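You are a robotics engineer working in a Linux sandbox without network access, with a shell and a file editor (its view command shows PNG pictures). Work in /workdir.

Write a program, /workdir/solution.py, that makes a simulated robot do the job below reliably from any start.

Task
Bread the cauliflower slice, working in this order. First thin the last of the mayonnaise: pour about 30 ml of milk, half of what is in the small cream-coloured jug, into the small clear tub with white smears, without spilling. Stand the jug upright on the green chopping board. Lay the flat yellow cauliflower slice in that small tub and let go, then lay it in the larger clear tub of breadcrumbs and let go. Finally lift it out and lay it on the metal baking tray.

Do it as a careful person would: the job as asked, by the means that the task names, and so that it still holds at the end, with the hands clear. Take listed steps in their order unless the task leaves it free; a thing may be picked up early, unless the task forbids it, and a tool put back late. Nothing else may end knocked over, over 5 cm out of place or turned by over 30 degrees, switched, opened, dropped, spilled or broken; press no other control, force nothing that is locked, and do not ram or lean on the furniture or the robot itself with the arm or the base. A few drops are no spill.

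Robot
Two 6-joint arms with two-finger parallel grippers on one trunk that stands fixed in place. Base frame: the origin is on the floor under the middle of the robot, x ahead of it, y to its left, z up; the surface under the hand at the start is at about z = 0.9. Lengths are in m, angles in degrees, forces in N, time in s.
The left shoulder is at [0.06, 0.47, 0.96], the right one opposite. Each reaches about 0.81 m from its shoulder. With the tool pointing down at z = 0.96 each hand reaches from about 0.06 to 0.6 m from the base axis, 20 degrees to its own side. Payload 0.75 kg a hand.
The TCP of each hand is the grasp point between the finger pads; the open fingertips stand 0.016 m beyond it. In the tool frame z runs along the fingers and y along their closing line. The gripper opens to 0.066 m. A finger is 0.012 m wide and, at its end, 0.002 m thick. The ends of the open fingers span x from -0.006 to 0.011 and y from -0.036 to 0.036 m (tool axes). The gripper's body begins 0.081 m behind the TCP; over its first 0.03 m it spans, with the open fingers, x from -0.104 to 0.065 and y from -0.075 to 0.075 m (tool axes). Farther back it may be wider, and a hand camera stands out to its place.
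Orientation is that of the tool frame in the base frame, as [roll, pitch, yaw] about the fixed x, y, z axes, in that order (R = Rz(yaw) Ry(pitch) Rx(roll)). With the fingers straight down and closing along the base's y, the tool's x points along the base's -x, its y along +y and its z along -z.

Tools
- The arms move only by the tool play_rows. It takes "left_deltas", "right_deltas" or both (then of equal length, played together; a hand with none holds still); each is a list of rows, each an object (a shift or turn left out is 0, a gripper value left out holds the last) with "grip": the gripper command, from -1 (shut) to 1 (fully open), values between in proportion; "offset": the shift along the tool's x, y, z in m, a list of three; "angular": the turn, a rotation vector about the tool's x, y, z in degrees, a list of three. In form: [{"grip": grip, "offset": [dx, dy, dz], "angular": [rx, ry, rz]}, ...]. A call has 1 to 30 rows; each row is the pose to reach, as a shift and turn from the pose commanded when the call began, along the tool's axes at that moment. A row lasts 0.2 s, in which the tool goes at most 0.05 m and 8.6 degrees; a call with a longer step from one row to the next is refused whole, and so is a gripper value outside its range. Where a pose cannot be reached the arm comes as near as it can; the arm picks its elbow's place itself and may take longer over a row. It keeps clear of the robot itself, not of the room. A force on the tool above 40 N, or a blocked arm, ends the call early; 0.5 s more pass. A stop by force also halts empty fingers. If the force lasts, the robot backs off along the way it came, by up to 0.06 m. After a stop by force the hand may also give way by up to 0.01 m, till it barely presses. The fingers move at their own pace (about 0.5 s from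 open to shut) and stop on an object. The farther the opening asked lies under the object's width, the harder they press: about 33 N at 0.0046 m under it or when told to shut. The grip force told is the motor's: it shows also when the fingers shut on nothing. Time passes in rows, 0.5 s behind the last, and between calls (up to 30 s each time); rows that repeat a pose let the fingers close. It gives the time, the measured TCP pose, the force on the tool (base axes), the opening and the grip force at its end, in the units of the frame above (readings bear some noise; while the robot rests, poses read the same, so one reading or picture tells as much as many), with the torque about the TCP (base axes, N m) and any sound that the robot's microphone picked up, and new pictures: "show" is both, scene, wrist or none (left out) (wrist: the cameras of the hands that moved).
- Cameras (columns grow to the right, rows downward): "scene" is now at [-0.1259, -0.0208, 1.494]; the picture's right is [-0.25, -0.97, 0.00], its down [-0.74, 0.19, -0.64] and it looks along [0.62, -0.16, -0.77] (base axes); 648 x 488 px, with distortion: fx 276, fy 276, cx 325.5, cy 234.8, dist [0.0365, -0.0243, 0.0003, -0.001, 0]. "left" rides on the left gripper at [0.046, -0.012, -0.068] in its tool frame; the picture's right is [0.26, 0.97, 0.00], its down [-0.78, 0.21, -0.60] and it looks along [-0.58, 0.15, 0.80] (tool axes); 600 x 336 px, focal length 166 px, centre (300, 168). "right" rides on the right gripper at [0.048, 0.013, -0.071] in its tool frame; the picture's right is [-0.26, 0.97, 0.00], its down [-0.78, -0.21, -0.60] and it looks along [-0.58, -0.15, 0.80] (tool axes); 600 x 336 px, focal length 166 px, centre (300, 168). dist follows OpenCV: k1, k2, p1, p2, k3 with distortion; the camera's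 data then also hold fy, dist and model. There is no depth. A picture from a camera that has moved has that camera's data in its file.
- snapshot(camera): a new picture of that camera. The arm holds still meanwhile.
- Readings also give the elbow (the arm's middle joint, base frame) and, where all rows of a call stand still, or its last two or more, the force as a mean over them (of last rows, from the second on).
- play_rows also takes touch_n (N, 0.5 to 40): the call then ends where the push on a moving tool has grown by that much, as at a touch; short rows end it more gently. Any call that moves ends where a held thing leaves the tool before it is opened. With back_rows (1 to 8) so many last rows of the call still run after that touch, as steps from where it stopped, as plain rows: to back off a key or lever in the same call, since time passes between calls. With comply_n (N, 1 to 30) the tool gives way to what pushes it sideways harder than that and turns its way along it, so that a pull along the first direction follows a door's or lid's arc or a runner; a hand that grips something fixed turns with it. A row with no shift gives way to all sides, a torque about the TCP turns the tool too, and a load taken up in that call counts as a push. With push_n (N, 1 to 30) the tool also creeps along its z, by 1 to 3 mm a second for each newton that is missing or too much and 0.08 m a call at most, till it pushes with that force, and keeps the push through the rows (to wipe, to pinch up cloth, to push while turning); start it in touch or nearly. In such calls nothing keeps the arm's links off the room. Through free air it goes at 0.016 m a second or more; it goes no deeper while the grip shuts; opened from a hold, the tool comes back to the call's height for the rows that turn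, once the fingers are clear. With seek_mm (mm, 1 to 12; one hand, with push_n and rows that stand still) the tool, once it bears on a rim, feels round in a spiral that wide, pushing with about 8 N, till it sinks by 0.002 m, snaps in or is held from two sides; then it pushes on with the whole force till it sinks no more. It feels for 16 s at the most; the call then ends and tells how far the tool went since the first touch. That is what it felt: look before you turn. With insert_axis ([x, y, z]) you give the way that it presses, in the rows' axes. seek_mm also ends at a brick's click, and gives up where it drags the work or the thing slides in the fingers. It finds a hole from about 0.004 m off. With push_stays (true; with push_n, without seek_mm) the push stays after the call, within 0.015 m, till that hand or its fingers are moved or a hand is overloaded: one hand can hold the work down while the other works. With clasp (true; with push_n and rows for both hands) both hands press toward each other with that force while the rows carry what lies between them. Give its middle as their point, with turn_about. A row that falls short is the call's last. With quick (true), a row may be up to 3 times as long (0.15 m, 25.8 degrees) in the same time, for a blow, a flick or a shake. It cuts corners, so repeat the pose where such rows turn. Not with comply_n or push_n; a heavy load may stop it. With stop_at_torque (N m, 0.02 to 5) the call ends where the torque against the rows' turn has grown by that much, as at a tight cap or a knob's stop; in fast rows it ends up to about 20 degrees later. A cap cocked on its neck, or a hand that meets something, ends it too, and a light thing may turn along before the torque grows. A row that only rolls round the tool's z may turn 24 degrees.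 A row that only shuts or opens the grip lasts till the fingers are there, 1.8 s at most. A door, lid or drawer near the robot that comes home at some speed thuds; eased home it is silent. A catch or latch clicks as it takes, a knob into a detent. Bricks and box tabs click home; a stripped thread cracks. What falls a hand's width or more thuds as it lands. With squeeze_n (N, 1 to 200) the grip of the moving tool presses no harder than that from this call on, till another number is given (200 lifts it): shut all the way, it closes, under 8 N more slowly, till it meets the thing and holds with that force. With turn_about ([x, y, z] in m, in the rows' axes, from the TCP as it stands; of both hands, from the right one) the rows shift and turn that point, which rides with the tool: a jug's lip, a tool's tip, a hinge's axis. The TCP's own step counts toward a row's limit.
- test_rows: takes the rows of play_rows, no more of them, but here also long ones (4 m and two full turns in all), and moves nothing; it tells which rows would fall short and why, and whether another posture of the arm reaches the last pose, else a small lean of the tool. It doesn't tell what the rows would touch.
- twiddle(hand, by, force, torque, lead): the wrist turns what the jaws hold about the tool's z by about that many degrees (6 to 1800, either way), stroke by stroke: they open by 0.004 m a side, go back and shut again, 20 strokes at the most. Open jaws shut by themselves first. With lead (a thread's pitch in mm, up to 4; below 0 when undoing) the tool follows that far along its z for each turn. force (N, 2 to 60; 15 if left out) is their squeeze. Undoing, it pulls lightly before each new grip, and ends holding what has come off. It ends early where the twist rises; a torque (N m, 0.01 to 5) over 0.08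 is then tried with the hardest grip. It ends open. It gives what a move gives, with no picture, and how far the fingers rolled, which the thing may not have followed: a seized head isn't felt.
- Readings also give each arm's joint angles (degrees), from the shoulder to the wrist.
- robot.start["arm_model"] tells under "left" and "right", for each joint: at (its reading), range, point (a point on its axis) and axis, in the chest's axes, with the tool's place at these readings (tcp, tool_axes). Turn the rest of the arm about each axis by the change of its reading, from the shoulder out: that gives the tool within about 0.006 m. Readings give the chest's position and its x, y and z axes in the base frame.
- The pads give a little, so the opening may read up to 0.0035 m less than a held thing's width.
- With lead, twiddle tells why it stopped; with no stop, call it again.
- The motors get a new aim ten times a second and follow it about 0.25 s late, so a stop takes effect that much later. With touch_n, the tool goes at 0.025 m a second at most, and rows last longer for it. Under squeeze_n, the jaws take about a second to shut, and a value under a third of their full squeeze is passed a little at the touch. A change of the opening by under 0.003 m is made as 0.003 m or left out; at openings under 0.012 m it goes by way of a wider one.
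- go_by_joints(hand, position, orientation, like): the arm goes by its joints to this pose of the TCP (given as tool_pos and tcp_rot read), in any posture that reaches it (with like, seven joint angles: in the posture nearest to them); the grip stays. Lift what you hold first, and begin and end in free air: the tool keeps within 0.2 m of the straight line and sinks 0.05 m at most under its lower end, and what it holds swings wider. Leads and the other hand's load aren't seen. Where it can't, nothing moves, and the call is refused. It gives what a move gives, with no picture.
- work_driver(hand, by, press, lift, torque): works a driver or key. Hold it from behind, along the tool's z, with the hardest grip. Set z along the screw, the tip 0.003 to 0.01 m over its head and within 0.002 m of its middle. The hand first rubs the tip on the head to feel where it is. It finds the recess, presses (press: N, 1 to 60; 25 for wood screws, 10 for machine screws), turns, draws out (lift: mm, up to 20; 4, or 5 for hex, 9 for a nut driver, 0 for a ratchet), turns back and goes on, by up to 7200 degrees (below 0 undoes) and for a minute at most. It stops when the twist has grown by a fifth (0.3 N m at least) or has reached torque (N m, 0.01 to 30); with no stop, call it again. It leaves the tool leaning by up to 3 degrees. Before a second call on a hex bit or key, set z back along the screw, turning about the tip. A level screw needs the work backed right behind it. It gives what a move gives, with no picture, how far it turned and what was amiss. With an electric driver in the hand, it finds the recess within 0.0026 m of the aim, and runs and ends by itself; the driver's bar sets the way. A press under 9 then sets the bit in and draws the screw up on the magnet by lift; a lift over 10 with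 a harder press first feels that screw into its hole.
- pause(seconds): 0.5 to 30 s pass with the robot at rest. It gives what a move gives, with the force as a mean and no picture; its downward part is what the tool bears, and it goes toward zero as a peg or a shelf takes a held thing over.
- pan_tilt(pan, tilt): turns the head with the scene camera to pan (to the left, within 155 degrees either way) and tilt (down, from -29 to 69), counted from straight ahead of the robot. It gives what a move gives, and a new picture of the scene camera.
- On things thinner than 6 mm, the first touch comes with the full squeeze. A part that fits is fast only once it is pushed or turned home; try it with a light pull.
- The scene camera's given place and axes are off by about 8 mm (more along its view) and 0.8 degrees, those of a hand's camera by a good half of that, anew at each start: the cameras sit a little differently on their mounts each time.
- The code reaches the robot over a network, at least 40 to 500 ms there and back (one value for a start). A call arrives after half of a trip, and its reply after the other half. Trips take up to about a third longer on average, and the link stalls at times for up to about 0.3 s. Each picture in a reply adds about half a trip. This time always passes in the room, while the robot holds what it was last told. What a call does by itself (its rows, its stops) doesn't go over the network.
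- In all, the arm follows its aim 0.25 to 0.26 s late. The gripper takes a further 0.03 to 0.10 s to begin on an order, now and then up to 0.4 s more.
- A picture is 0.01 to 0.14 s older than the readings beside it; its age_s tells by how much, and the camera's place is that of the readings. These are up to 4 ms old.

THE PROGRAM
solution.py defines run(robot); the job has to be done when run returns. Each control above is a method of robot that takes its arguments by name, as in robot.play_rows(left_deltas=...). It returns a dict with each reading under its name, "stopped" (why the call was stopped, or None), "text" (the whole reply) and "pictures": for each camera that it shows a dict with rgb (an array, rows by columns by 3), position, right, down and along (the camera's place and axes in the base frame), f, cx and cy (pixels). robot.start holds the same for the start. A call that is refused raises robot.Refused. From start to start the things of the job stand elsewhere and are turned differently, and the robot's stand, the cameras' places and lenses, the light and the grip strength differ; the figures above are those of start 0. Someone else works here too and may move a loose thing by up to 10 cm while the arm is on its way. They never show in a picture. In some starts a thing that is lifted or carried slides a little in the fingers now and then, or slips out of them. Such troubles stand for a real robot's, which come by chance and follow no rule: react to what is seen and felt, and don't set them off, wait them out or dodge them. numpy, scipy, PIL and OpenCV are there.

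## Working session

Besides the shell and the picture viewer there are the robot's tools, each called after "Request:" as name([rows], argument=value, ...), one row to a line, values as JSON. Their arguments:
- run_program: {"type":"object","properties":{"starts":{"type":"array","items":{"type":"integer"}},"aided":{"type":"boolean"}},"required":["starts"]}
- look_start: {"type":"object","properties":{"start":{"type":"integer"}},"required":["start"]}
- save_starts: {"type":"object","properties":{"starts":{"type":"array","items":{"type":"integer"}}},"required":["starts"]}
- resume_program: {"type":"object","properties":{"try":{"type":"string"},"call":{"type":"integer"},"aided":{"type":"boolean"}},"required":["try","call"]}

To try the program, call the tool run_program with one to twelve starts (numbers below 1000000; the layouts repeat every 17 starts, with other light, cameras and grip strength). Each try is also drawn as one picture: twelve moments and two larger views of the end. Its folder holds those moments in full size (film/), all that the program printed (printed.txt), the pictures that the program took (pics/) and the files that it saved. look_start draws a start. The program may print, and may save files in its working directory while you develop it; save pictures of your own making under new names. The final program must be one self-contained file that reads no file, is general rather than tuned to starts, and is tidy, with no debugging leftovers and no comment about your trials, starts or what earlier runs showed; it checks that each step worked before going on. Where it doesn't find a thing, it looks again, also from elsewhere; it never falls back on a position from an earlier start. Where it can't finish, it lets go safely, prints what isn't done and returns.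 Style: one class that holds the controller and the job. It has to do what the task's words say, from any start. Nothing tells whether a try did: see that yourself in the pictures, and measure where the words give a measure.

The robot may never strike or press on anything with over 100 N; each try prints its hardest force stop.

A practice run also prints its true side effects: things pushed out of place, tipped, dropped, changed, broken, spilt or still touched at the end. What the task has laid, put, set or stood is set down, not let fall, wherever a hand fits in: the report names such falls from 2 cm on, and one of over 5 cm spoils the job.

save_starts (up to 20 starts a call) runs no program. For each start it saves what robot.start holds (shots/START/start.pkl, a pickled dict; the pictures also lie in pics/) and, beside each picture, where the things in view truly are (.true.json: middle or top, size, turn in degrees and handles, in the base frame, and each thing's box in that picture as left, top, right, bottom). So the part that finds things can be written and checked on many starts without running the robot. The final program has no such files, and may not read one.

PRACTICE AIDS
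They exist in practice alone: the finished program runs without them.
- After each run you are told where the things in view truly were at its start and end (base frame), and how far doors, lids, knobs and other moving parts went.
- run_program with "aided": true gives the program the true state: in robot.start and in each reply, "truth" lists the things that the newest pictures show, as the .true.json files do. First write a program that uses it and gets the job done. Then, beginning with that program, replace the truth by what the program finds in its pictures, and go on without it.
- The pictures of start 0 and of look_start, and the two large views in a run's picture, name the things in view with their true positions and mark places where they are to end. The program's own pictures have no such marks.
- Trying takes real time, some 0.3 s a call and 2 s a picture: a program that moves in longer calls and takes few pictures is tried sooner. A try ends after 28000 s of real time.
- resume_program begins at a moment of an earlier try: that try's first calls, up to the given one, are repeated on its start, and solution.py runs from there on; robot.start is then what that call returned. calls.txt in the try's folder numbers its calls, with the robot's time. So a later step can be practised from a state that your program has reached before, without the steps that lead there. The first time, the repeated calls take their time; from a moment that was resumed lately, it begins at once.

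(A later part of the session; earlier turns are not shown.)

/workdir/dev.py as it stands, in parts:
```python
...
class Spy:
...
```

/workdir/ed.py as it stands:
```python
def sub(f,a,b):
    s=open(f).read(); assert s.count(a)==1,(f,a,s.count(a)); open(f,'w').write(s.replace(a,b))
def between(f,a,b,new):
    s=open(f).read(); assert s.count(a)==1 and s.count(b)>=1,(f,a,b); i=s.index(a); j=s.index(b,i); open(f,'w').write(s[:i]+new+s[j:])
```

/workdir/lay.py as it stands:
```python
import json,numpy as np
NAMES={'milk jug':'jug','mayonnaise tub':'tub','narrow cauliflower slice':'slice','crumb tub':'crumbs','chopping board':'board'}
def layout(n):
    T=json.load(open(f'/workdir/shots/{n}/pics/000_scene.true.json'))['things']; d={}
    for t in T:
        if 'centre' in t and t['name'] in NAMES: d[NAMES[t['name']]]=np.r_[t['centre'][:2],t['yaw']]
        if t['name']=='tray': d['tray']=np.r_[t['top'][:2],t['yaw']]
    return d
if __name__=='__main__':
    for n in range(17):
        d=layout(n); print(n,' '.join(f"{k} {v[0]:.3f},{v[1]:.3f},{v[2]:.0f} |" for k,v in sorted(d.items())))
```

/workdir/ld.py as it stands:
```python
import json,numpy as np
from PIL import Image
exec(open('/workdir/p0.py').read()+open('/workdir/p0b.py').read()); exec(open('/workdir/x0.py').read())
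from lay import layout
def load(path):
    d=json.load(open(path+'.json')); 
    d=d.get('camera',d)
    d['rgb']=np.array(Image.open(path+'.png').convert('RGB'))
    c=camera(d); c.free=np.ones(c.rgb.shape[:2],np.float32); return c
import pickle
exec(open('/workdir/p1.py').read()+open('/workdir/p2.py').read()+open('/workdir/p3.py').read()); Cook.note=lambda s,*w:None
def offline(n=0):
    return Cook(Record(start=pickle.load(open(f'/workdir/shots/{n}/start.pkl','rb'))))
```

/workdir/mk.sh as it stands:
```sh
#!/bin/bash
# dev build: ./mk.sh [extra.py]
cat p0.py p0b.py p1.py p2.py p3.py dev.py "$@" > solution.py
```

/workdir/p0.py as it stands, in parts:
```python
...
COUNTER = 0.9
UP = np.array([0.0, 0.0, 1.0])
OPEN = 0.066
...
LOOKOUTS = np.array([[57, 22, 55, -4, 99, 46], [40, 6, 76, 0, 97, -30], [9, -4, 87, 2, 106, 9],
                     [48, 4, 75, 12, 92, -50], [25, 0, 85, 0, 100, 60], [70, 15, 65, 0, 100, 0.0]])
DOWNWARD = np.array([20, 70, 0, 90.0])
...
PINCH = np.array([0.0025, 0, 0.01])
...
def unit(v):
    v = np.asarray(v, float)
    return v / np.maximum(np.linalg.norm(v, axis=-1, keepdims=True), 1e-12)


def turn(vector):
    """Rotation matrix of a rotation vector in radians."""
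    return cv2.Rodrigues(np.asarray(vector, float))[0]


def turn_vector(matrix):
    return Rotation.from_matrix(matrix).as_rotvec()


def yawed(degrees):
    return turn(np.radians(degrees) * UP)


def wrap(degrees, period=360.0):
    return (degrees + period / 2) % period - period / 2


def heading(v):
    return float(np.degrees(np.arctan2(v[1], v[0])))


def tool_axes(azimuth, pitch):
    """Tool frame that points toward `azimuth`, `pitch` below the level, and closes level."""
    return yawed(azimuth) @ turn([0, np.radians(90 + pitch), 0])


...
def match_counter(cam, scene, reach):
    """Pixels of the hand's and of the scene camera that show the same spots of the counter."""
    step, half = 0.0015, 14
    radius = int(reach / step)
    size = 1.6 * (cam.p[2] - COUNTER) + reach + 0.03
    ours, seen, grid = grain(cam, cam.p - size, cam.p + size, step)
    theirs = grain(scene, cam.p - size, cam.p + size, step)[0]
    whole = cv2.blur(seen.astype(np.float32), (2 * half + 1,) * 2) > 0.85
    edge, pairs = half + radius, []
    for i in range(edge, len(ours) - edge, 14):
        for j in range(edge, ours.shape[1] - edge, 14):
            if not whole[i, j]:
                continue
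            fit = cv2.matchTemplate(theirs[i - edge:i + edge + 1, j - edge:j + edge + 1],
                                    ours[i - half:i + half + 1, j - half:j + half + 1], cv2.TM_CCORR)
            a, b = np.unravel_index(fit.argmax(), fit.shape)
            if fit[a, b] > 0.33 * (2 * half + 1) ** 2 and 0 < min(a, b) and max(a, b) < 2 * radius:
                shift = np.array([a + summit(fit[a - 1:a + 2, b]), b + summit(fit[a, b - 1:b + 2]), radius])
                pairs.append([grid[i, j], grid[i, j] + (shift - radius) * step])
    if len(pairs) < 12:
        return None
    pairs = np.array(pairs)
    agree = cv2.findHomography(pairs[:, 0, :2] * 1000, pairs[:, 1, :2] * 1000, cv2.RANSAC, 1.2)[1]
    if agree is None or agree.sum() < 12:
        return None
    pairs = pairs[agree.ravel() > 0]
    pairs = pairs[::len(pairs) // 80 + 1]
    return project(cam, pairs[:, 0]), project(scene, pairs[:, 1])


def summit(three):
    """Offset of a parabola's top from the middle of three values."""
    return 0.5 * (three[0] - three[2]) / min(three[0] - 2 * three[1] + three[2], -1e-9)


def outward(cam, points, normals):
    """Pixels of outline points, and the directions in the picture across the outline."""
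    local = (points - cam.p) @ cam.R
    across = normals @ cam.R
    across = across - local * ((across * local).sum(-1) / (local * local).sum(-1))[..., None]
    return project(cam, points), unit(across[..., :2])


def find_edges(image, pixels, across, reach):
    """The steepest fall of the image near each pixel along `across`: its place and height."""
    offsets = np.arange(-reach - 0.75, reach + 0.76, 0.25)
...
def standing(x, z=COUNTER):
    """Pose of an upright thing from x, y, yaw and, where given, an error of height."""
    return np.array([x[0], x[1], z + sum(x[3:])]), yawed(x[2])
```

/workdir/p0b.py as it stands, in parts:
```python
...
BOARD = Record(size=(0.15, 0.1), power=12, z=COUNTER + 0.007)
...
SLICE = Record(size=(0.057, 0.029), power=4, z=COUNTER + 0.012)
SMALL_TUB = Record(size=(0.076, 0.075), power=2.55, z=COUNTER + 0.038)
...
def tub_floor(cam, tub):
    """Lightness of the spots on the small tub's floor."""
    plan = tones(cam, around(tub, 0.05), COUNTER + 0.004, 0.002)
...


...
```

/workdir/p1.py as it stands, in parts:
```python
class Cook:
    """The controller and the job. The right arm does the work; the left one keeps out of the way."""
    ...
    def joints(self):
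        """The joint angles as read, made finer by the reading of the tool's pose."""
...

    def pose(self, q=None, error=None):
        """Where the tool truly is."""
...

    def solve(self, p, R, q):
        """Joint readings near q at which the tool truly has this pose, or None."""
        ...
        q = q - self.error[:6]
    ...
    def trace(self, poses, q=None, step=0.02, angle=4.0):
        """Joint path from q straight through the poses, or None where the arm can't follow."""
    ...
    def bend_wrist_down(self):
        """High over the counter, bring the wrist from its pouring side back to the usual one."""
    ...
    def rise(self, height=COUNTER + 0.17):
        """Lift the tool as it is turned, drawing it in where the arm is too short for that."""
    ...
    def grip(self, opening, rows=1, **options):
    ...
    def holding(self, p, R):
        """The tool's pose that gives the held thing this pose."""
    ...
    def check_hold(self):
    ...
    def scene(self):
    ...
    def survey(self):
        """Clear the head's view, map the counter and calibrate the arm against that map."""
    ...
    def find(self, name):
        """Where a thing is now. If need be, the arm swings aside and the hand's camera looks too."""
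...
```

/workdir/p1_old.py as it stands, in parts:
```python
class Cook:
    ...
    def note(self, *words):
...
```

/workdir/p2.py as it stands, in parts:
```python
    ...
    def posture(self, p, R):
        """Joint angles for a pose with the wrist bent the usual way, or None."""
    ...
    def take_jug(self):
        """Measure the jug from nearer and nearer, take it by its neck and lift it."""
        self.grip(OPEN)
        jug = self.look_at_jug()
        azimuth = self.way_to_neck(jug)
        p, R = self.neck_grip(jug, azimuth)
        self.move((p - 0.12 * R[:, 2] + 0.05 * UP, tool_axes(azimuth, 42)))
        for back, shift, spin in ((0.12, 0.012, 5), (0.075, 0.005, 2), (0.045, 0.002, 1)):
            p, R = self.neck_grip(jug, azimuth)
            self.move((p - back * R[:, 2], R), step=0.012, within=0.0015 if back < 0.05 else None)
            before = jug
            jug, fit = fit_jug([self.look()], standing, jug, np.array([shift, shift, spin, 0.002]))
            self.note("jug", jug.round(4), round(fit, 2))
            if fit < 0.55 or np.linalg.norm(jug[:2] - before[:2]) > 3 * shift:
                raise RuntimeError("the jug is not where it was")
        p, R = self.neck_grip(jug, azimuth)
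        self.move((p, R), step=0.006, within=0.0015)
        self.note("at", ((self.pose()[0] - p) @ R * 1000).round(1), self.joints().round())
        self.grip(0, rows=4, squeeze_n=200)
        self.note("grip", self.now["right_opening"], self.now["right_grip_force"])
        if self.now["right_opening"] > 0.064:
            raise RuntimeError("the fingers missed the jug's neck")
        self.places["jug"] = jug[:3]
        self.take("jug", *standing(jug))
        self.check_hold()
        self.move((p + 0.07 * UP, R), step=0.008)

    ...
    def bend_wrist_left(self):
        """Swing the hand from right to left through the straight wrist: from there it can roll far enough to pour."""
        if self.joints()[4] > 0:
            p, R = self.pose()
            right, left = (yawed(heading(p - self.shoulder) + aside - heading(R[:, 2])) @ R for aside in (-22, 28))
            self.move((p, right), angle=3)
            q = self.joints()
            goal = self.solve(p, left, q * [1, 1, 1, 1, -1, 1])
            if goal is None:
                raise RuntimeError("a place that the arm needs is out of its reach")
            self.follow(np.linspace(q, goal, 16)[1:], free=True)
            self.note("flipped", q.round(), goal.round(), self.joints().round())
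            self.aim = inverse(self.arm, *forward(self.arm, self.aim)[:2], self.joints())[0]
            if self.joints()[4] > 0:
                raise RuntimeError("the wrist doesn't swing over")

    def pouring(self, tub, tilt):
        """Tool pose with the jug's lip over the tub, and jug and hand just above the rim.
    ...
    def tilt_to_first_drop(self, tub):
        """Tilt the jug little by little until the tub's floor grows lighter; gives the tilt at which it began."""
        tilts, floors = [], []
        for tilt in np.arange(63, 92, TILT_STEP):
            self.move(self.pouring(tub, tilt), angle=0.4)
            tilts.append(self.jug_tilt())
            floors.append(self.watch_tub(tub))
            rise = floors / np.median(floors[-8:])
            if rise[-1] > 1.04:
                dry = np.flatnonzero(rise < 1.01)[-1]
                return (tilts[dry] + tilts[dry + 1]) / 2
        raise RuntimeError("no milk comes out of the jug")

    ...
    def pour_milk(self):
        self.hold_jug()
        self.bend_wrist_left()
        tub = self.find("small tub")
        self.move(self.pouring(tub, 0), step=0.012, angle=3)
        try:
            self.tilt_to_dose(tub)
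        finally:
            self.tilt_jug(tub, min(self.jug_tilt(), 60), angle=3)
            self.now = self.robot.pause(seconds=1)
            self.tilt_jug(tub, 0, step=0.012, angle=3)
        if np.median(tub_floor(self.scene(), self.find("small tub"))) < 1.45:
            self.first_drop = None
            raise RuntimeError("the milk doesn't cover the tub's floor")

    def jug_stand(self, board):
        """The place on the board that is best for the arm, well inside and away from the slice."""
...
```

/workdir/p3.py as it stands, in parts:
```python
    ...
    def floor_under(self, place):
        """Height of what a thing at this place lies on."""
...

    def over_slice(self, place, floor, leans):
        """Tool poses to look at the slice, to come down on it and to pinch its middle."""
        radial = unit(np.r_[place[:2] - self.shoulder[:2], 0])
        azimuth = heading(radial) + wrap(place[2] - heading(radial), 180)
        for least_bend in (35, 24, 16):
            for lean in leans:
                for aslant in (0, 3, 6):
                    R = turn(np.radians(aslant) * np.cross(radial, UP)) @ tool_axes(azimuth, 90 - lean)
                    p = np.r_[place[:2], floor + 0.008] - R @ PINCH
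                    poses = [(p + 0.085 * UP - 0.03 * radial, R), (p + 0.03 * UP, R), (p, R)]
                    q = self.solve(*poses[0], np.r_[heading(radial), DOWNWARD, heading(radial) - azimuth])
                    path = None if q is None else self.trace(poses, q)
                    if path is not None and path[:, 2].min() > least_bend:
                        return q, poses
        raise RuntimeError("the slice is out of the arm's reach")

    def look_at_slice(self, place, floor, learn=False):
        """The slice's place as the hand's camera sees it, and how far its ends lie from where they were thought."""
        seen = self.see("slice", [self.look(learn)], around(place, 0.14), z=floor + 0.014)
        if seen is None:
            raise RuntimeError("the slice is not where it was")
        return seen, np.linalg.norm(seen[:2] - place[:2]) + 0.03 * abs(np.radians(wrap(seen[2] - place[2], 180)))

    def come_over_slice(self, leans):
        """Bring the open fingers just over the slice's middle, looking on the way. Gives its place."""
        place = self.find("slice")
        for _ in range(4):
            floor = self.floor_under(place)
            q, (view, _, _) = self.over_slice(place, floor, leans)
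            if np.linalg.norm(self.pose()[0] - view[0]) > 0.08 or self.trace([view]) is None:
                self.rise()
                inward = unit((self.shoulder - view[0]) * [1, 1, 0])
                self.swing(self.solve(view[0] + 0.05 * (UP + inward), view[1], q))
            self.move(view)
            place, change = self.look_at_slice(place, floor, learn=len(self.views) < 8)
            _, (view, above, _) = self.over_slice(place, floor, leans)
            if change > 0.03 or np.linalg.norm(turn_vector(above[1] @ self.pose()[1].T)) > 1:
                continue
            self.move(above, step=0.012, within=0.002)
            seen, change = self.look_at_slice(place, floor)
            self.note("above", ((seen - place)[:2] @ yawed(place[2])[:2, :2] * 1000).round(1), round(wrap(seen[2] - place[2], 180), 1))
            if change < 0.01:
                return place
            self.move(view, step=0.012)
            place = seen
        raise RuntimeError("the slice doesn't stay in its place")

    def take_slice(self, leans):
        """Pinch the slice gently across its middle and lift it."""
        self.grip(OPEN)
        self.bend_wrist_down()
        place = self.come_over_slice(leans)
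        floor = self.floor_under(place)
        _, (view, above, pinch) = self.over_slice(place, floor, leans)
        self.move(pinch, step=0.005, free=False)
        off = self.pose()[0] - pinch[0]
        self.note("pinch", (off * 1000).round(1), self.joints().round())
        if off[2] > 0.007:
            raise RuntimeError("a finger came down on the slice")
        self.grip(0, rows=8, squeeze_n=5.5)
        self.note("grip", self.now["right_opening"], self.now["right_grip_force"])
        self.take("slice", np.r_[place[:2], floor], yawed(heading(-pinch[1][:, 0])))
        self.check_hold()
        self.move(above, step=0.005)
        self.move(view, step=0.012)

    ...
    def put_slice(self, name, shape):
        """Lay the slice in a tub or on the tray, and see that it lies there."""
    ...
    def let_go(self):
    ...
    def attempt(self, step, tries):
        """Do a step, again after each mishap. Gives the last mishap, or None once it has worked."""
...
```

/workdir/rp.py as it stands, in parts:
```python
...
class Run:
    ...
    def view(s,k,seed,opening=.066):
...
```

```bash
cd /workdir && python - <<'EOF'
from ed import *
sub('p2.py','''            if rise[-1] > 1.04:
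                dry = np.flatnonzero(rise < 1.01)[-1]
                return (tilts[dry] + tilts[dry + 1]) / 2
''','''            if rise[-1] > 1.04:
                dry = np.flatnonzero(rise < 1.02)[-1]
                return np.interp(1.02, rise[dry:dry + 2], tilts[dry:dry + 2])
''')
between('p2.py','''        """Swing the hand from right to left''','''            q = self.joints()
            goal = self.solve(p, left''','''        """Swing the hand from right to left through the straight wrist: from there it can roll to pour."""
        if self.joints()[4] > 0:
            p, R = self.pose()
            aside = wrap(heading(R[:, 2]) - heading(p - self.shoulder))
            right, ahead, left = (yawed(angle - aside) @ R for angle in (-22, 0, 28))
            if aside > -8:
                self.move((p, ahead @ turn([0, np.radians(18), 0])), angle=2)
            self.move((p, right), angle=2)
''')
sub('p2.py','''        self.move((p - 0.12 * R[:, 2] + 0.05 * UP, tool_axes(azimuth, 42)))
''','''        near = p - 0.12 * R[:, 2] + 0.05 * UP, tool_axes(azimuth, 42)
        if self.trace([near]) is None:
            self.swing(self.posture(near[0] + 0.05 * UP, near[1]))
        self.move(near)
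''')
sub('p2.py','''        if np.median(tub_floor(self.scene(), self.find("small tub"))) < 1.45:
''','''        self.note("pool", np.median(tub_floor(self.scene(), tub)).round(2))
        if np.median(tub_floor(self.scene(), self.find("small tub"))) < 1.45:
''')
between('p3.py','''        raise RuntimeError("the slice is out of the arm's reach")''','''    def look_at_slice''','''        return None

    def draw_slice_in(self, place):
        """With the open fingers, rake a slice toward the arm that lies too far off for a pinch."""
        radial = unit(np.r_[place[:2] - self.shoulder[:2], 0])
        depth = np.hypot(*(radial @ yawed(place[2]))[:2] * SLICE.size)
        edge = np.r_[place[:2], self.floor_under(place) + 0.011] + depth * radial
        pull = np.linalg.norm(place[:2] - self.shoulder[:2]) - 0.565
        steep = tool_axes(heading(radial), 70)
        end = edge + (0.01 - pull) * radial - steep @ PINCH
        for lean in (25, 30, 35, 40, 45):
            R = tool_axes(heading(radial), 90 - lean)
            start = edge + 0.035 * radial - R @ PINCH
            poses = [(start + 0.11 * UP - 0.07 * radial, R), (start + 0.04 * UP, R), (start, R), (end, steep),
                     (end + 0.02 * UP + 0.012 * radial, steep), (end + 0.09 * UP - 0.02 * radial, steep)]
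            q = self.solve(*poses[0], np.r_[heading(radial), DOWNWARD, 0])
            path = None if q is None else self.trace(poses, q)
            if pull > 0 and path is not None and path[:, 2].min() > 24:
                self.rise()
                self.swing(q)
                self.move(poses[1], within=0.003)
                return self.move(*poses[2:], step=0.007, free=False)
        raise RuntimeError("the slice is out of the arm's reach")

''')
between('p3.py','''    def come_over_slice''','''        self.move(pinch, step=0.005, free=False)''','''    def come_over_slice(self, leans):
        """Bring the open fingers just over the slice's middle, looking on the way. Gives its place."""
        place = self.find("slice")
        for _ in range(6):
            floor = self.floor_under(place)
            way = self.way_to_slice(place, leans)
            if way is None:
                self.draw_slice_in(place)
                place = self.find("slice")
                continue
            if np.linalg.norm(self.pose()[0] - way.view[0]) > 0.08 or self.trace([way.view]) is None:
                self.rise()
                inward = unit((self.shoulder - way.view[0]) * [1, 1, 0])
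                self.swing(self.solve(way.view[0] + 0.05 * (UP + inward), way.view[1], way.posture))
            self.move(way.view)
            place, change = self.look_at_slice(place, floor, learn=len(self.views) < 8)
            way = self.way_to_slice(place, leans)
            if way is None or change > 0.03 or np.linalg.norm(turn_vector(way.above[1] @ self.pose()[1].T)) > 1:
                continue
            self.move(way.above, step=0.012, within=0.002)
            seen, change = self.look_at_slice(place, floor)
            self.note("above", ((seen - place)[:2] @ yawed(place[2])[:2, :2] * 1000).round(1), round(wrap(seen[2] - place[2], 180), 1))
            if change < 0.01:
                return place
            self.move(way.view, step=0.012)
            place = seen
        raise RuntimeError("the slice doesn't stay in its place")

    def take_slice(self, leans):
        """Pinch the slice gently across its middle and lift it."""
        self.grip(OPEN)
        self.bend_wrist_down()
        place = self.come_over_slice(leans)
        way = self.way_to_slice(place, leans)
''')
sub('p3.py','''        self.move(pinch, step=0.005, free=False)
        off = self.pose()[0] - pinch[0]''','''        self.move(way.pinch, step=0.005, free=False)
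        off = self.pose()[0] - way.pinch[0]''')
sub('p3.py','''np.r_[place[:2], floor], yawed(heading(-pinch[1][:, 0])))
        self.check_hold()
        self.move(above, step=0.005)
        self.move(view, step=0.012)''','''np.r_[place[:2], self.floor_under(place)], yawed(heading(-way.pinch[1][:, 0])))
        self.check_hold()
        self.move(way.above, step=0.005)
        self.move(way.view, step=0.012)''')
sub('p3.py','''    def over_slice(self, place, floor, leans):
        """Tool poses to look at the slice, to come down on it and to pinch its middle."""''','''    def way_to_slice(self, place, leans):
        """Tool poses to look at the slice, to come down on it and to pinch its middle, or None."""''')
sub('p3.py','''                    p = np.r_[place[:2], floor + 0.008] - R @ PINCH''','''                    p = np.r_[place[:2], self.floor_under(place) + 0.008] - R @ PINCH''')
sub('p3.py','''                        return q, poses''','''                        return Record(posture=q, view=poses[0], above=poses[1], pinch=poses[2])''')
EOF
cat > k12.py <<'EOF'
from ld import *
from lay import layout
import sys
np.set_printoptions(suppress=True,linewidth=200,precision=3)
c=Cook.__new__(Cook); vars(c).update(pickle.load(open('runs/021_start43/state1.pkl','rb'))); c.error=c.error*0
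Q=[LOOKOUTS[2]]; c.joints=lambda:Q[0]
stage=['']
def move(*poses,**k):
    path=c.trace(poses,Q[0],k.get('step',0.02),k.get('angle',4))
    if path is None: raise RuntimeError('trace')
    Q[0]=path[-1]; return path
def swing(q):
    if q is None: raise RuntimeError('swing')
    Q[0]=q
def follow(path,free): Q[0]=path[-1]
c.move=move; c.swing=swing; c.follow=follow; c.look=lambda learn=0:None; c.scene=lambda:None; c.rise=lambda:None; c.bend_wrist_down=lambda:None
c.grip=lambda *a,**k:None; c.check_hold=lambda:None; c.now={**c.now,'right_opening':0.059}
import ld
ld.fit_jug=lambda cams,po,guess,*a:(guess,0.8)
def dry(L,jug):
    Q[0]=LOOKOUTS[2]; c.holds=None
    c.places={'slice':L['slice']}; c.find=lambda n:jug; c.see=lambda *a:jug
    try:
        stage[0]='take'; c.take_jug(); g=Q[0].round()
        stage[0]='flip'; c.bend_wrist_left()
        stage[0]='pour'; move(c.pouring(L['tub'],0),step=0.012,angle=3); move(*[c.pouring(L['tub'],t) for t in (15,30,45,60,75,92,60,45,30,15,0)],angle=3)
        stage[0]='board'; place,above=c.jug_stand(L['board']); move(above,c.holding(*standing(place,BOARD.z)),angle=3)
        return None
    except RuntimeError as e: return stage[0]+': '+str(e)+' '+str(Q[0].round())
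if __name__=='__main__':
    L=layout(0)
    for yaw in range(0,180,10): print(yaw,dry(L,np.r_[L['jug'][:2]-[0.02,0],yaw]))
    rng=np.random.default_rng(0); bad=0
    for k in range(60):
        n=rng.choice([0,1,2,3,4,5,6,7,8,10,11,12,13,14,15,16]); L=layout(n); a=rng.uniform(0,6.28); d=rng.uniform(0.05,0.1)*np.array([np.cos(a),np.sin(a)]); y=rng.uniform(-15,15)
        r=dry(L,np.r_[L['jug'][:2]-[0.02,0]+d,y])
        if r: print(n,(L['jug'][:2]+d).round(2),round(y),r)
EOF
time python k12.py
```

```text
0 None
10 None
20 None
30 None
40 None
50 None
60 None
70 None
80 None
90 None
100 None
110 None
120 None
130 take: swing [47.  5. 81. -4. 64.  8.]
140 take: swing [ 41.   5.  81.   5.  64. -10.]
150 None
160 None
170 None
real	7m30.425s
user	7m29.446s
sys	0m0.470s
```

```bash
cd /workdir && cat > k13.py <<'EOF'
from k12 import *
c.places={}
for r in (0.56,0.58,0.6,0.62,0.64,0.66,0.68):
    out=[]
    for off in (0,30,45,60,75,90):
        place=np.r_[c.shoulder[:2]+r*np.array([np.cos(0.9),np.sin(0.9)]),np.degrees(0.9)+off]
        way=c.way_to_slice(place,(0, 5, 10, 15, 20, 25, 30))
        if way is None:
            try: c.draw_slice_in(place); out.append('rake')
            except RuntimeError as e: out.append('FAIL')
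        else:
            R=way.pinch[1]; out.append('%d/%d'%(np.degrees(np.arcsin(abs(R[2,0]))).round(),np.degrees(np.arcsin(abs(R[2,1]))).round()))
    print(r,out,flush=True)
EOF
time timeout 550 python k13.py
```

```text
0.56 ['3/0', '0/0', '0/0', '0/0', '0/0', '0/0']
0.58 ['6/0', '5/3', '4/4', '3/5', '2/6', '0/6']
0.6 ['11/0', '13/1', '14/4', '13/5', '21/6', 'rake']
0.62 ['16/0', '18/1', '19/4', '28/5', '31/6', 'rake']
0.64 ['23/0', '25/3', '29/4', '33/5', 'rake', 'rake']
0.66 ['28/0', '30/3', '34/4', 'FAIL', 'rake', 'rake']
0.68 ['33/0', '35/3', 'FAIL', 'FAIL', 'FAIL', 'FAIL']
real	0m50.429s
user	0m50.265s
sys	0m0.265s
```

```bash
cd /workdir && python - <<'EOF'
from ed import *
sub('p3.py','for lean in (25, 30, 35, 40, 45):','for lean in (25, 30, 35, 40):')
sub('p3.py','''(start + 0.11 * UP - 0.07 * radial, R), (start + 0.04 * UP, R), (start, R), (end, steep),''','''(start + 0.11 * UP - 0.08 * radial, R), (start + 0.025 * UP, R), (start, R), (end, steep),''')
sub('p3.py','''path[:, 2].min() > 24:''','''path[:, 2].min() > 18:''')
sub('p3.py','''start = edge + 0.035 * radial''','''start = edge + 0.03 * radial''')
EOF
timeout 200 python k13.py | tail -4
cat > x16.py <<'EOF'

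def run(robot):
    # experiment: push the slice outward first, then do the slice steps
    c=Cook(Spy(robot)); c.survey()
    place=c.find('slice'); c.find('small tub'); c.find('board')
    radial=unit(np.r_[place[:2]-c.shoulder[:2],0]); r=np.linalg.norm(place[:2]-c.shoulder[:2])
    depth=np.hypot(*(radial@yawed(place[2]))[:2]*SLICE.size)
    R=tool_axes(heading(radial),70); edge=np.r_[place[:2],COUNTER+0.011]-depth*radial-R@PINCH
    a=edge-0.02*radial; b=edge+(0.645-r)*radial
    c.swing(c.solve(a+0.1*UP,R,np.r_[heading(radial),DOWNWARD,0]))
    c.move((a+0.03*UP,R),within=0.003); c.move((a,R),(b,R),(b-0.02*radial+0.02*UP,R),(b-0.07*radial+0.1*UP,R),step=0.007,free=False)
    c.swing(LOOKOUTS[2])
    c.note('pushed')
    print(c.attempt(lambda: c.put_slice("small tub", SMALL_TUB),3))
    c.let_go()
EOF
./mk.sh x16.py
```

```text
0.62 ['16/0', '18/1', '19/4', '28/5', '31/6', 'rake']
0.64 ['23/0', '25/3', '29/4', '33/5', 'rake', 'rake']
0.66 ['28/0', '30/3', '34/4', 'FAIL', 'rake', 'rake']
0.68 ['33/0', '35/3', 'FAIL', 'FAIL', 'FAIL', 'FAIL']
```

Request:
run_program(starts=[21,32,27], aided=true)

```text
start 21: the program ran to its end; ended at 122 s after 55 calls; force stops 0; side effects: none; picture: runs/038_start21/film.png
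truly, at the start (base frame, m): milk jug middle [0.518, -0.04, 0.95], turned 0.0 degrees; mayonnaise tub middle [0.42, -0.17, 0.92], turned -90.0 degrees; chopping board top [0.401, 0.266, 0.907], turned 33.0 degrees; narrow cauliflower slice middle [0.356, 0.004, 0.908], turned 146.0 degrees; mayo tub top [0.42, -0.17, 0.904], turned -90.0 degrees; crumb tub top [0.343, -0.407, 0.904], turned 80.0 degrees; tray top [0.67, -0.25, 0.904], turned -90.0 degrees; crumb tub middle [0.343, -0.407, 0.926], turned 80.0 degrees; chopping board middle [0.401, 0.266, 0.903], turned 33.0 degrees; top right drawer unit drawer middle [0.459, -0.4, 0.781], slid to 0.0 (shut 0.0, open 0.475)
truly, at the end (base frame, m): milk jug middle [0.518, -0.04, 0.95], turned 0.0 degrees; mayonnaise tub middle [0.42, -0.171, 0.92], turned -89.0 degrees; chopping board top [0.4, 0.264, 0.907], turned 32.0 degrees; narrow cauliflower slice middle [0.419, -0.169, 0.913], turned -132.0 degrees; mayo tub top [0.42, -0.171, 0.904], turned -89.0 degrees; crumb tub top [0.343, -0.407, 0.904], turned 80.0 degrees; tray top [0.67, -0.25, 0.904], turned -90.0 degrees; crumb tub middle [0.343, -0.407, 0.926], turned 80.0 degrees; chopping board middle [0.4, 0.264, 0.903], turned 32.0 degrees
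truly, parts that move: top right drawer unit drawer slides from 0 (shut) to 475 (open) mm: 0 at the start, 0 to 0 on the way, 0 at the end; kitchen scale tare button slides from 0 (shut) to 2 (open) mm: -0 at the start, -0 to -0 on the way, -0 at the end; right base cupboard door turns from 0 (shut) to 108 (open) degrees: 0 at the start, 0 to 0 on the way, 0 at the end; second right drawer unit drawer slides from 0 (shut) to 475 (open) mm: 0 at the start, 0 to 0 on the way, 0 at the end
None

start 32: the program ran to its end; ended at 115 s after 49 calls; force stops 0; side effects: none; picture: runs/038_start32/film.png
truly, at the start (base frame, m): milk jug middle [0.518, -0.04, 0.95], turned 0.0 degrees; mayonnaise tub middle [0.421, -0.179, 0.92], turned 171.0 degrees; chopping board top [0.373, 0.325, 0.907], turned -164.0 degrees; narrow cauliflower slice middle [0.283, 0.017, 0.908], turned 148.0 degrees; mayo tub top [0.421, -0.179, 0.904], turned 171.0 degrees; crumb tub top [0.373, -0.466, 0.904], turned 91.0 degrees; tray top [0.67, -0.25, 0.904], turned -90.0 degrees; chopping board middle [0.373, 0.325, 0.903], turned -164.0 degrees; crumb tub middle [0.373, -0.466, 0.926], turned 91.0 degrees; top right drawer unit drawer middle [0.459, -0.4, 0.781], slid to 0.0 (shut 0.0, open 0.475)
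truly, at the end (base frame, m): milk jug middle [0.518, -0.04, 0.95], turned 0.0 degrees; mayonnaise tub middle [0.419, -0.183, 0.92], turned 173.0 degrees; chopping board top [0.373, 0.325, 0.907], turned -164.0 degrees; narrow cauliflower slice middle [0.416, -0.181, 0.914], turned -142.0 degrees; mayo tub top [0.419, -0.183, 0.904], turned 173.0 degrees; crumb tub top [0.373, -0.466, 0.904], turned 91.0 degrees; tray top [0.67, -0.25, 0.904], turned -90.0 degrees; crumb tub middle [0.373, -0.466, 0.926], turned 91.0 degrees; chopping board middle [0.373, 0.325, 0.903], turned -164.0 degrees; kitchen scale tare button middle [0.534, 0.855, 0.919], slid to -0.0 (shut 0.0, open 0.002)
truly, parts that move: top right drawer unit drawer slides from 0 (shut) to 475 (open) mm: 0 at the start, 0 to 0 on the way, 0 at the end; kitchen scale tare button slides from 0 (shut) to 2 (open) mm: -0 at the start, -0 to -0 on the way, -0 at the end; right base cupboard door turns from 0 (shut) to 108 (open) degrees: 0 at the start, 0 to 0 on the way, 0 at the end; second right drawer unit drawer slides from 0 (shut) to 475 (open) mm: 0 at the start, 0 to 0 on the way, 0 at the end
None

start 27: the program ran to its end; ended at 97 s after 41 calls; force stops 0; side effects: none; picture: runs/038_start27/film.png
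truly, at the start (base frame, m): milk jug middle [0.518, -0.09, 0.95], turned 0.0 degrees; mayonnaise tub middle [0.313, -0.229, 0.92], turned 95.0 degrees; chopping board top [0.466, 0.17, 0.907], turned 6.0 degrees; narrow cauliflower slice middle [0.344, -0.036, 0.908], turned 127.0 degrees; mayo tub top [0.313, -0.229, 0.904], turned 95.0 degrees; crumb tub top [0.329, -0.487, 0.904], turned 114.0 degrees; tray top [0.67, -0.3, 0.904], turned -90.0 degrees; crumb tub middle [0.329, -0.487, 0.926], turned 114.0 degrees; chopping board middle [0.466, 0.17, 0.903], turned 6.0 degrees
truly, at the end (base frame, m): milk jug middle [0.518, -0.09, 0.95], turned 0.0 degrees; mayonnaise tub middle [0.316, -0.23, 0.92], turned 95.0 degrees; chopping board top [0.468, 0.193, 0.907], turned 1.0 degrees; narrow cauliflower slice middle [0.314, -0.228, 0.913], turned -128.0 degrees; mayo tub top [0.316, -0.23, 0.904], turned 95.0 degrees; crumb tub top [0.329, -0.487, 0.904], turned 114.0 degrees; tray top [0.67, -0.3, 0.904], turned -90.0 degrees; crumb tub middle [0.329, -0.487, 0.926], turned 114.0 degrees; top right drawer unit drawer middle [0.459, -0.45, 0.781], slid to 0.0 (shut 0.0, open 0.475)
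truly, parts that move: top right drawer unit drawer slides from 0 (shut) to 475 (open) mm: 0 at the start, 0 to 0 on the way, 0 at the end; right base cupboard door turns from 0 (shut) to 108 (open) degrees: 0 at the start, 0 to 0 on the way, 0 at the end; second right drawer unit drawer slides from 0 (shut) to 475 (open) mm: 0 at the start, 0 to 0 on the way, 0 at the end
None
```

```bash
cd /workdir && for s in 21 32 27; do echo == $s; grep -vE "  it|calib|settled|see small|tray|crumb" runs/038_start$s/log.txt | cut -c1-120 | tail -n +5 | head -34; done
```

```text
== 21
25.9 see slice [  0.364  -0.005 147.769] 0.8
25.9 see board [ 0.417  0.254 31.652] 0.88
      TRUE narrow cauliflower slice [0.403, 0.082, 0.908] 144.0 0 [0.9, 0.916]
52.7 pushed
53.5 see slice [  0.412   0.071 146.036] 0.77
      TRUE narrow cauliflower slice [0.365, 0.017, 0.908] 150.0 0 [0.9, 0.916]
69.9 see slice [  0.373   0.008 151.456] 0.8
76.0 see slice [  0.375   0.006 150.751] 0.83
85.5 see slice [  0.376   0.007 149.886] 0.83
85.5 above [-0.8 -1.3] -0.9
88.1 pinch [-0.2 -1.6  5.3] [56. 47. 42.  5. 88. 87.]
91.0 grip 0.0568 4.3
      TRUE narrow cauliflower slice [0.365, 0.016, 0.935] 149.0 0 [0.927, 0.943]
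      TRUE narrow cauliflower slice [0.349, -0.009, 0.987] 149.0 0 [0.979, 0.995]
      TRUE narrow cauliflower slice [0.405, -0.184, 0.986] -140.0 0 [0.978, 0.994]
100.8 held slice [ 1.9 -1.9] -4.8 0.71
      TRUE narrow cauliflower slice [0.416, -0.174, 0.957] -131.0 1 [0.948, 0.965]
      TRUE narrow cauliflower slice [0.42, -0.17, 0.957] -131.0 0 [0.949, 0.965]
      TRUE narrow cauliflower slice [0.42, -0.17, 0.912] -131.0 0 [0.904, 0.921]
110.7 lay [1.  0.8 0.1] [ 37.  25.  80.   8.  75. -13.]
116.3 see slice [ 0.423 -0.182 47.93 ] 0.87
== 32
23.5 see slice [  0.282   0.016 150.504] 0.82
23.5 see board [ 0.373  0.322 15.825] 0.91
      TRUE narrow cauliflower slice [0.328, 0.12, 0.908] 151.0 0 [0.9, 0.916]
49.9 pushed
50.7 see slice [  0.327   0.117 155.221] 0.81
      TRUE narrow cauliflower slice [0.302, 0.053, 0.908] 158.0 0 [0.9, 0.916]
67.5 see slice [  0.301   0.052 159.355] 0.83
73.6 see slice [  0.303   0.052 159.157] 0.83
79.5 see slice [  0.304   0.052 158.519] 0.82
79.5 above [-0.7 -0.1] -0.6
81.9 pinch [0.6 0.3 2.8] [65. 45. 47.  1. 83. 85.]
84.7 grip 0.0572 3.8
      TRUE narrow cauliflower slice [0.301, 0.053, 0.934] 158.0 0 [0.926, 0.942]
      TRUE narrow cauliflower slice [0.289, 0.028, 0.989] 158.0 0 [0.981, 0.997]
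      TRUE narrow cauliflower slice [0.406, -0.19, 0.991] -145.0 0 [0.982, 0.999]
93.6 held slice [ 3.1 -1.2] -1.7 0.71
      TRUE narrow cauliflower slice [0.418, -0.184, 0.956] -140.0 1 [0.947, 0.965]
      TRUE narrow cauliflower slice [0.421, -0.181, 0.958] -140.0 0 [0.95, 0.966]
      TRUE mayonnaise tub [0.419, -0.183, 0.92] 173.0 0 [0.9, 0.94]
      TRUE narrow cauliflower slice [0.417, -0.181, 0.913] -142.0 1 [0.904, 0.923]
103.5 lay [-0.6 -0.5 -1.8] [36. 24. 83.  7. 74. -8.]
      TRUE narrow cauliflower slice [0.416, -0.181, 0.914] -142.0 2 [0.904, 0.924]
109.2 see slice [ 0.417 -0.184 39.7  ] 0.87
== 27
24.7 see slice [  0.34  -0.04 130.21] 0.8
24.7 see board [0.467 0.162 5.158] 0.83
      TRUE narrow cauliflower slice [0.418, 0.06, 0.908] 178.0 0 [0.9, 0.916]
      TRUE chopping board [0.467, 0.193, 0.903] 1.0 0 [0.9, 0.907]
50.5 pushed
51.3 see slice [ 0.414  0.054 -1.407] 0.75
56.7 see slice [ 0.419  0.053 -2.293] 0.59
63.8 see slice [ 0.417  0.053 -3.186] 0.7
63.8 above [-2.   0.8] -0.9
67.3 pinch [ 0.6 -0.   3.2] [ 66.  50.  43. -31.  69.  78.]
70.1 grip 0.0574 4.3
      TRUE narrow cauliflower slice [0.419, 0.059, 0.933] 177.0 1 [0.924, 0.941]
      TRUE narrow cauliflower slice [0.401, 0.034, 0.987] 177.0 1 [0.978, 0.996]
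      TRUE narrow cauliflower slice [0.298, -0.238, 0.988] -127.0 1 [0.978, 0.997]
79.6 held slice [-0.8  1. ] -0.5 0.61
      TRUE narrow cauliflower slice [0.313, -0.228, 0.956] -129.0 1 [0.947, 0.965]
      TRUE narrow cauliflower slice [0.313, -0.226, 0.912] -129.0 0 [0.904, 0.92]
86.2 lay [-1.4  0.5 -0.6] [ 37. -12. 138.  31.  24. -37.]
      TRUE mayonnaise tub [0.316, -0.23, 0.92] 95.0 0 [0.9, 0.94]
      TRUE narrow cauliflower slice [0.314, -0.227, 0.913] -129.0 1 [0.904, 0.922]
92.1 see slice [ 0.31  -0.235 51.368] 0.82
```

```bash
cd /workdir && python - <<'EOF'
from ed import *
sub('p3.py','''self.floor_under(place) + 0.008] - R @ PINCH''','''self.floor_under(place) + 0.008 + 0.0004 * aslant] - R @ PINCH''')
EOF
./mk.sh && python -c "import solution"
```

```text
(no output)
```

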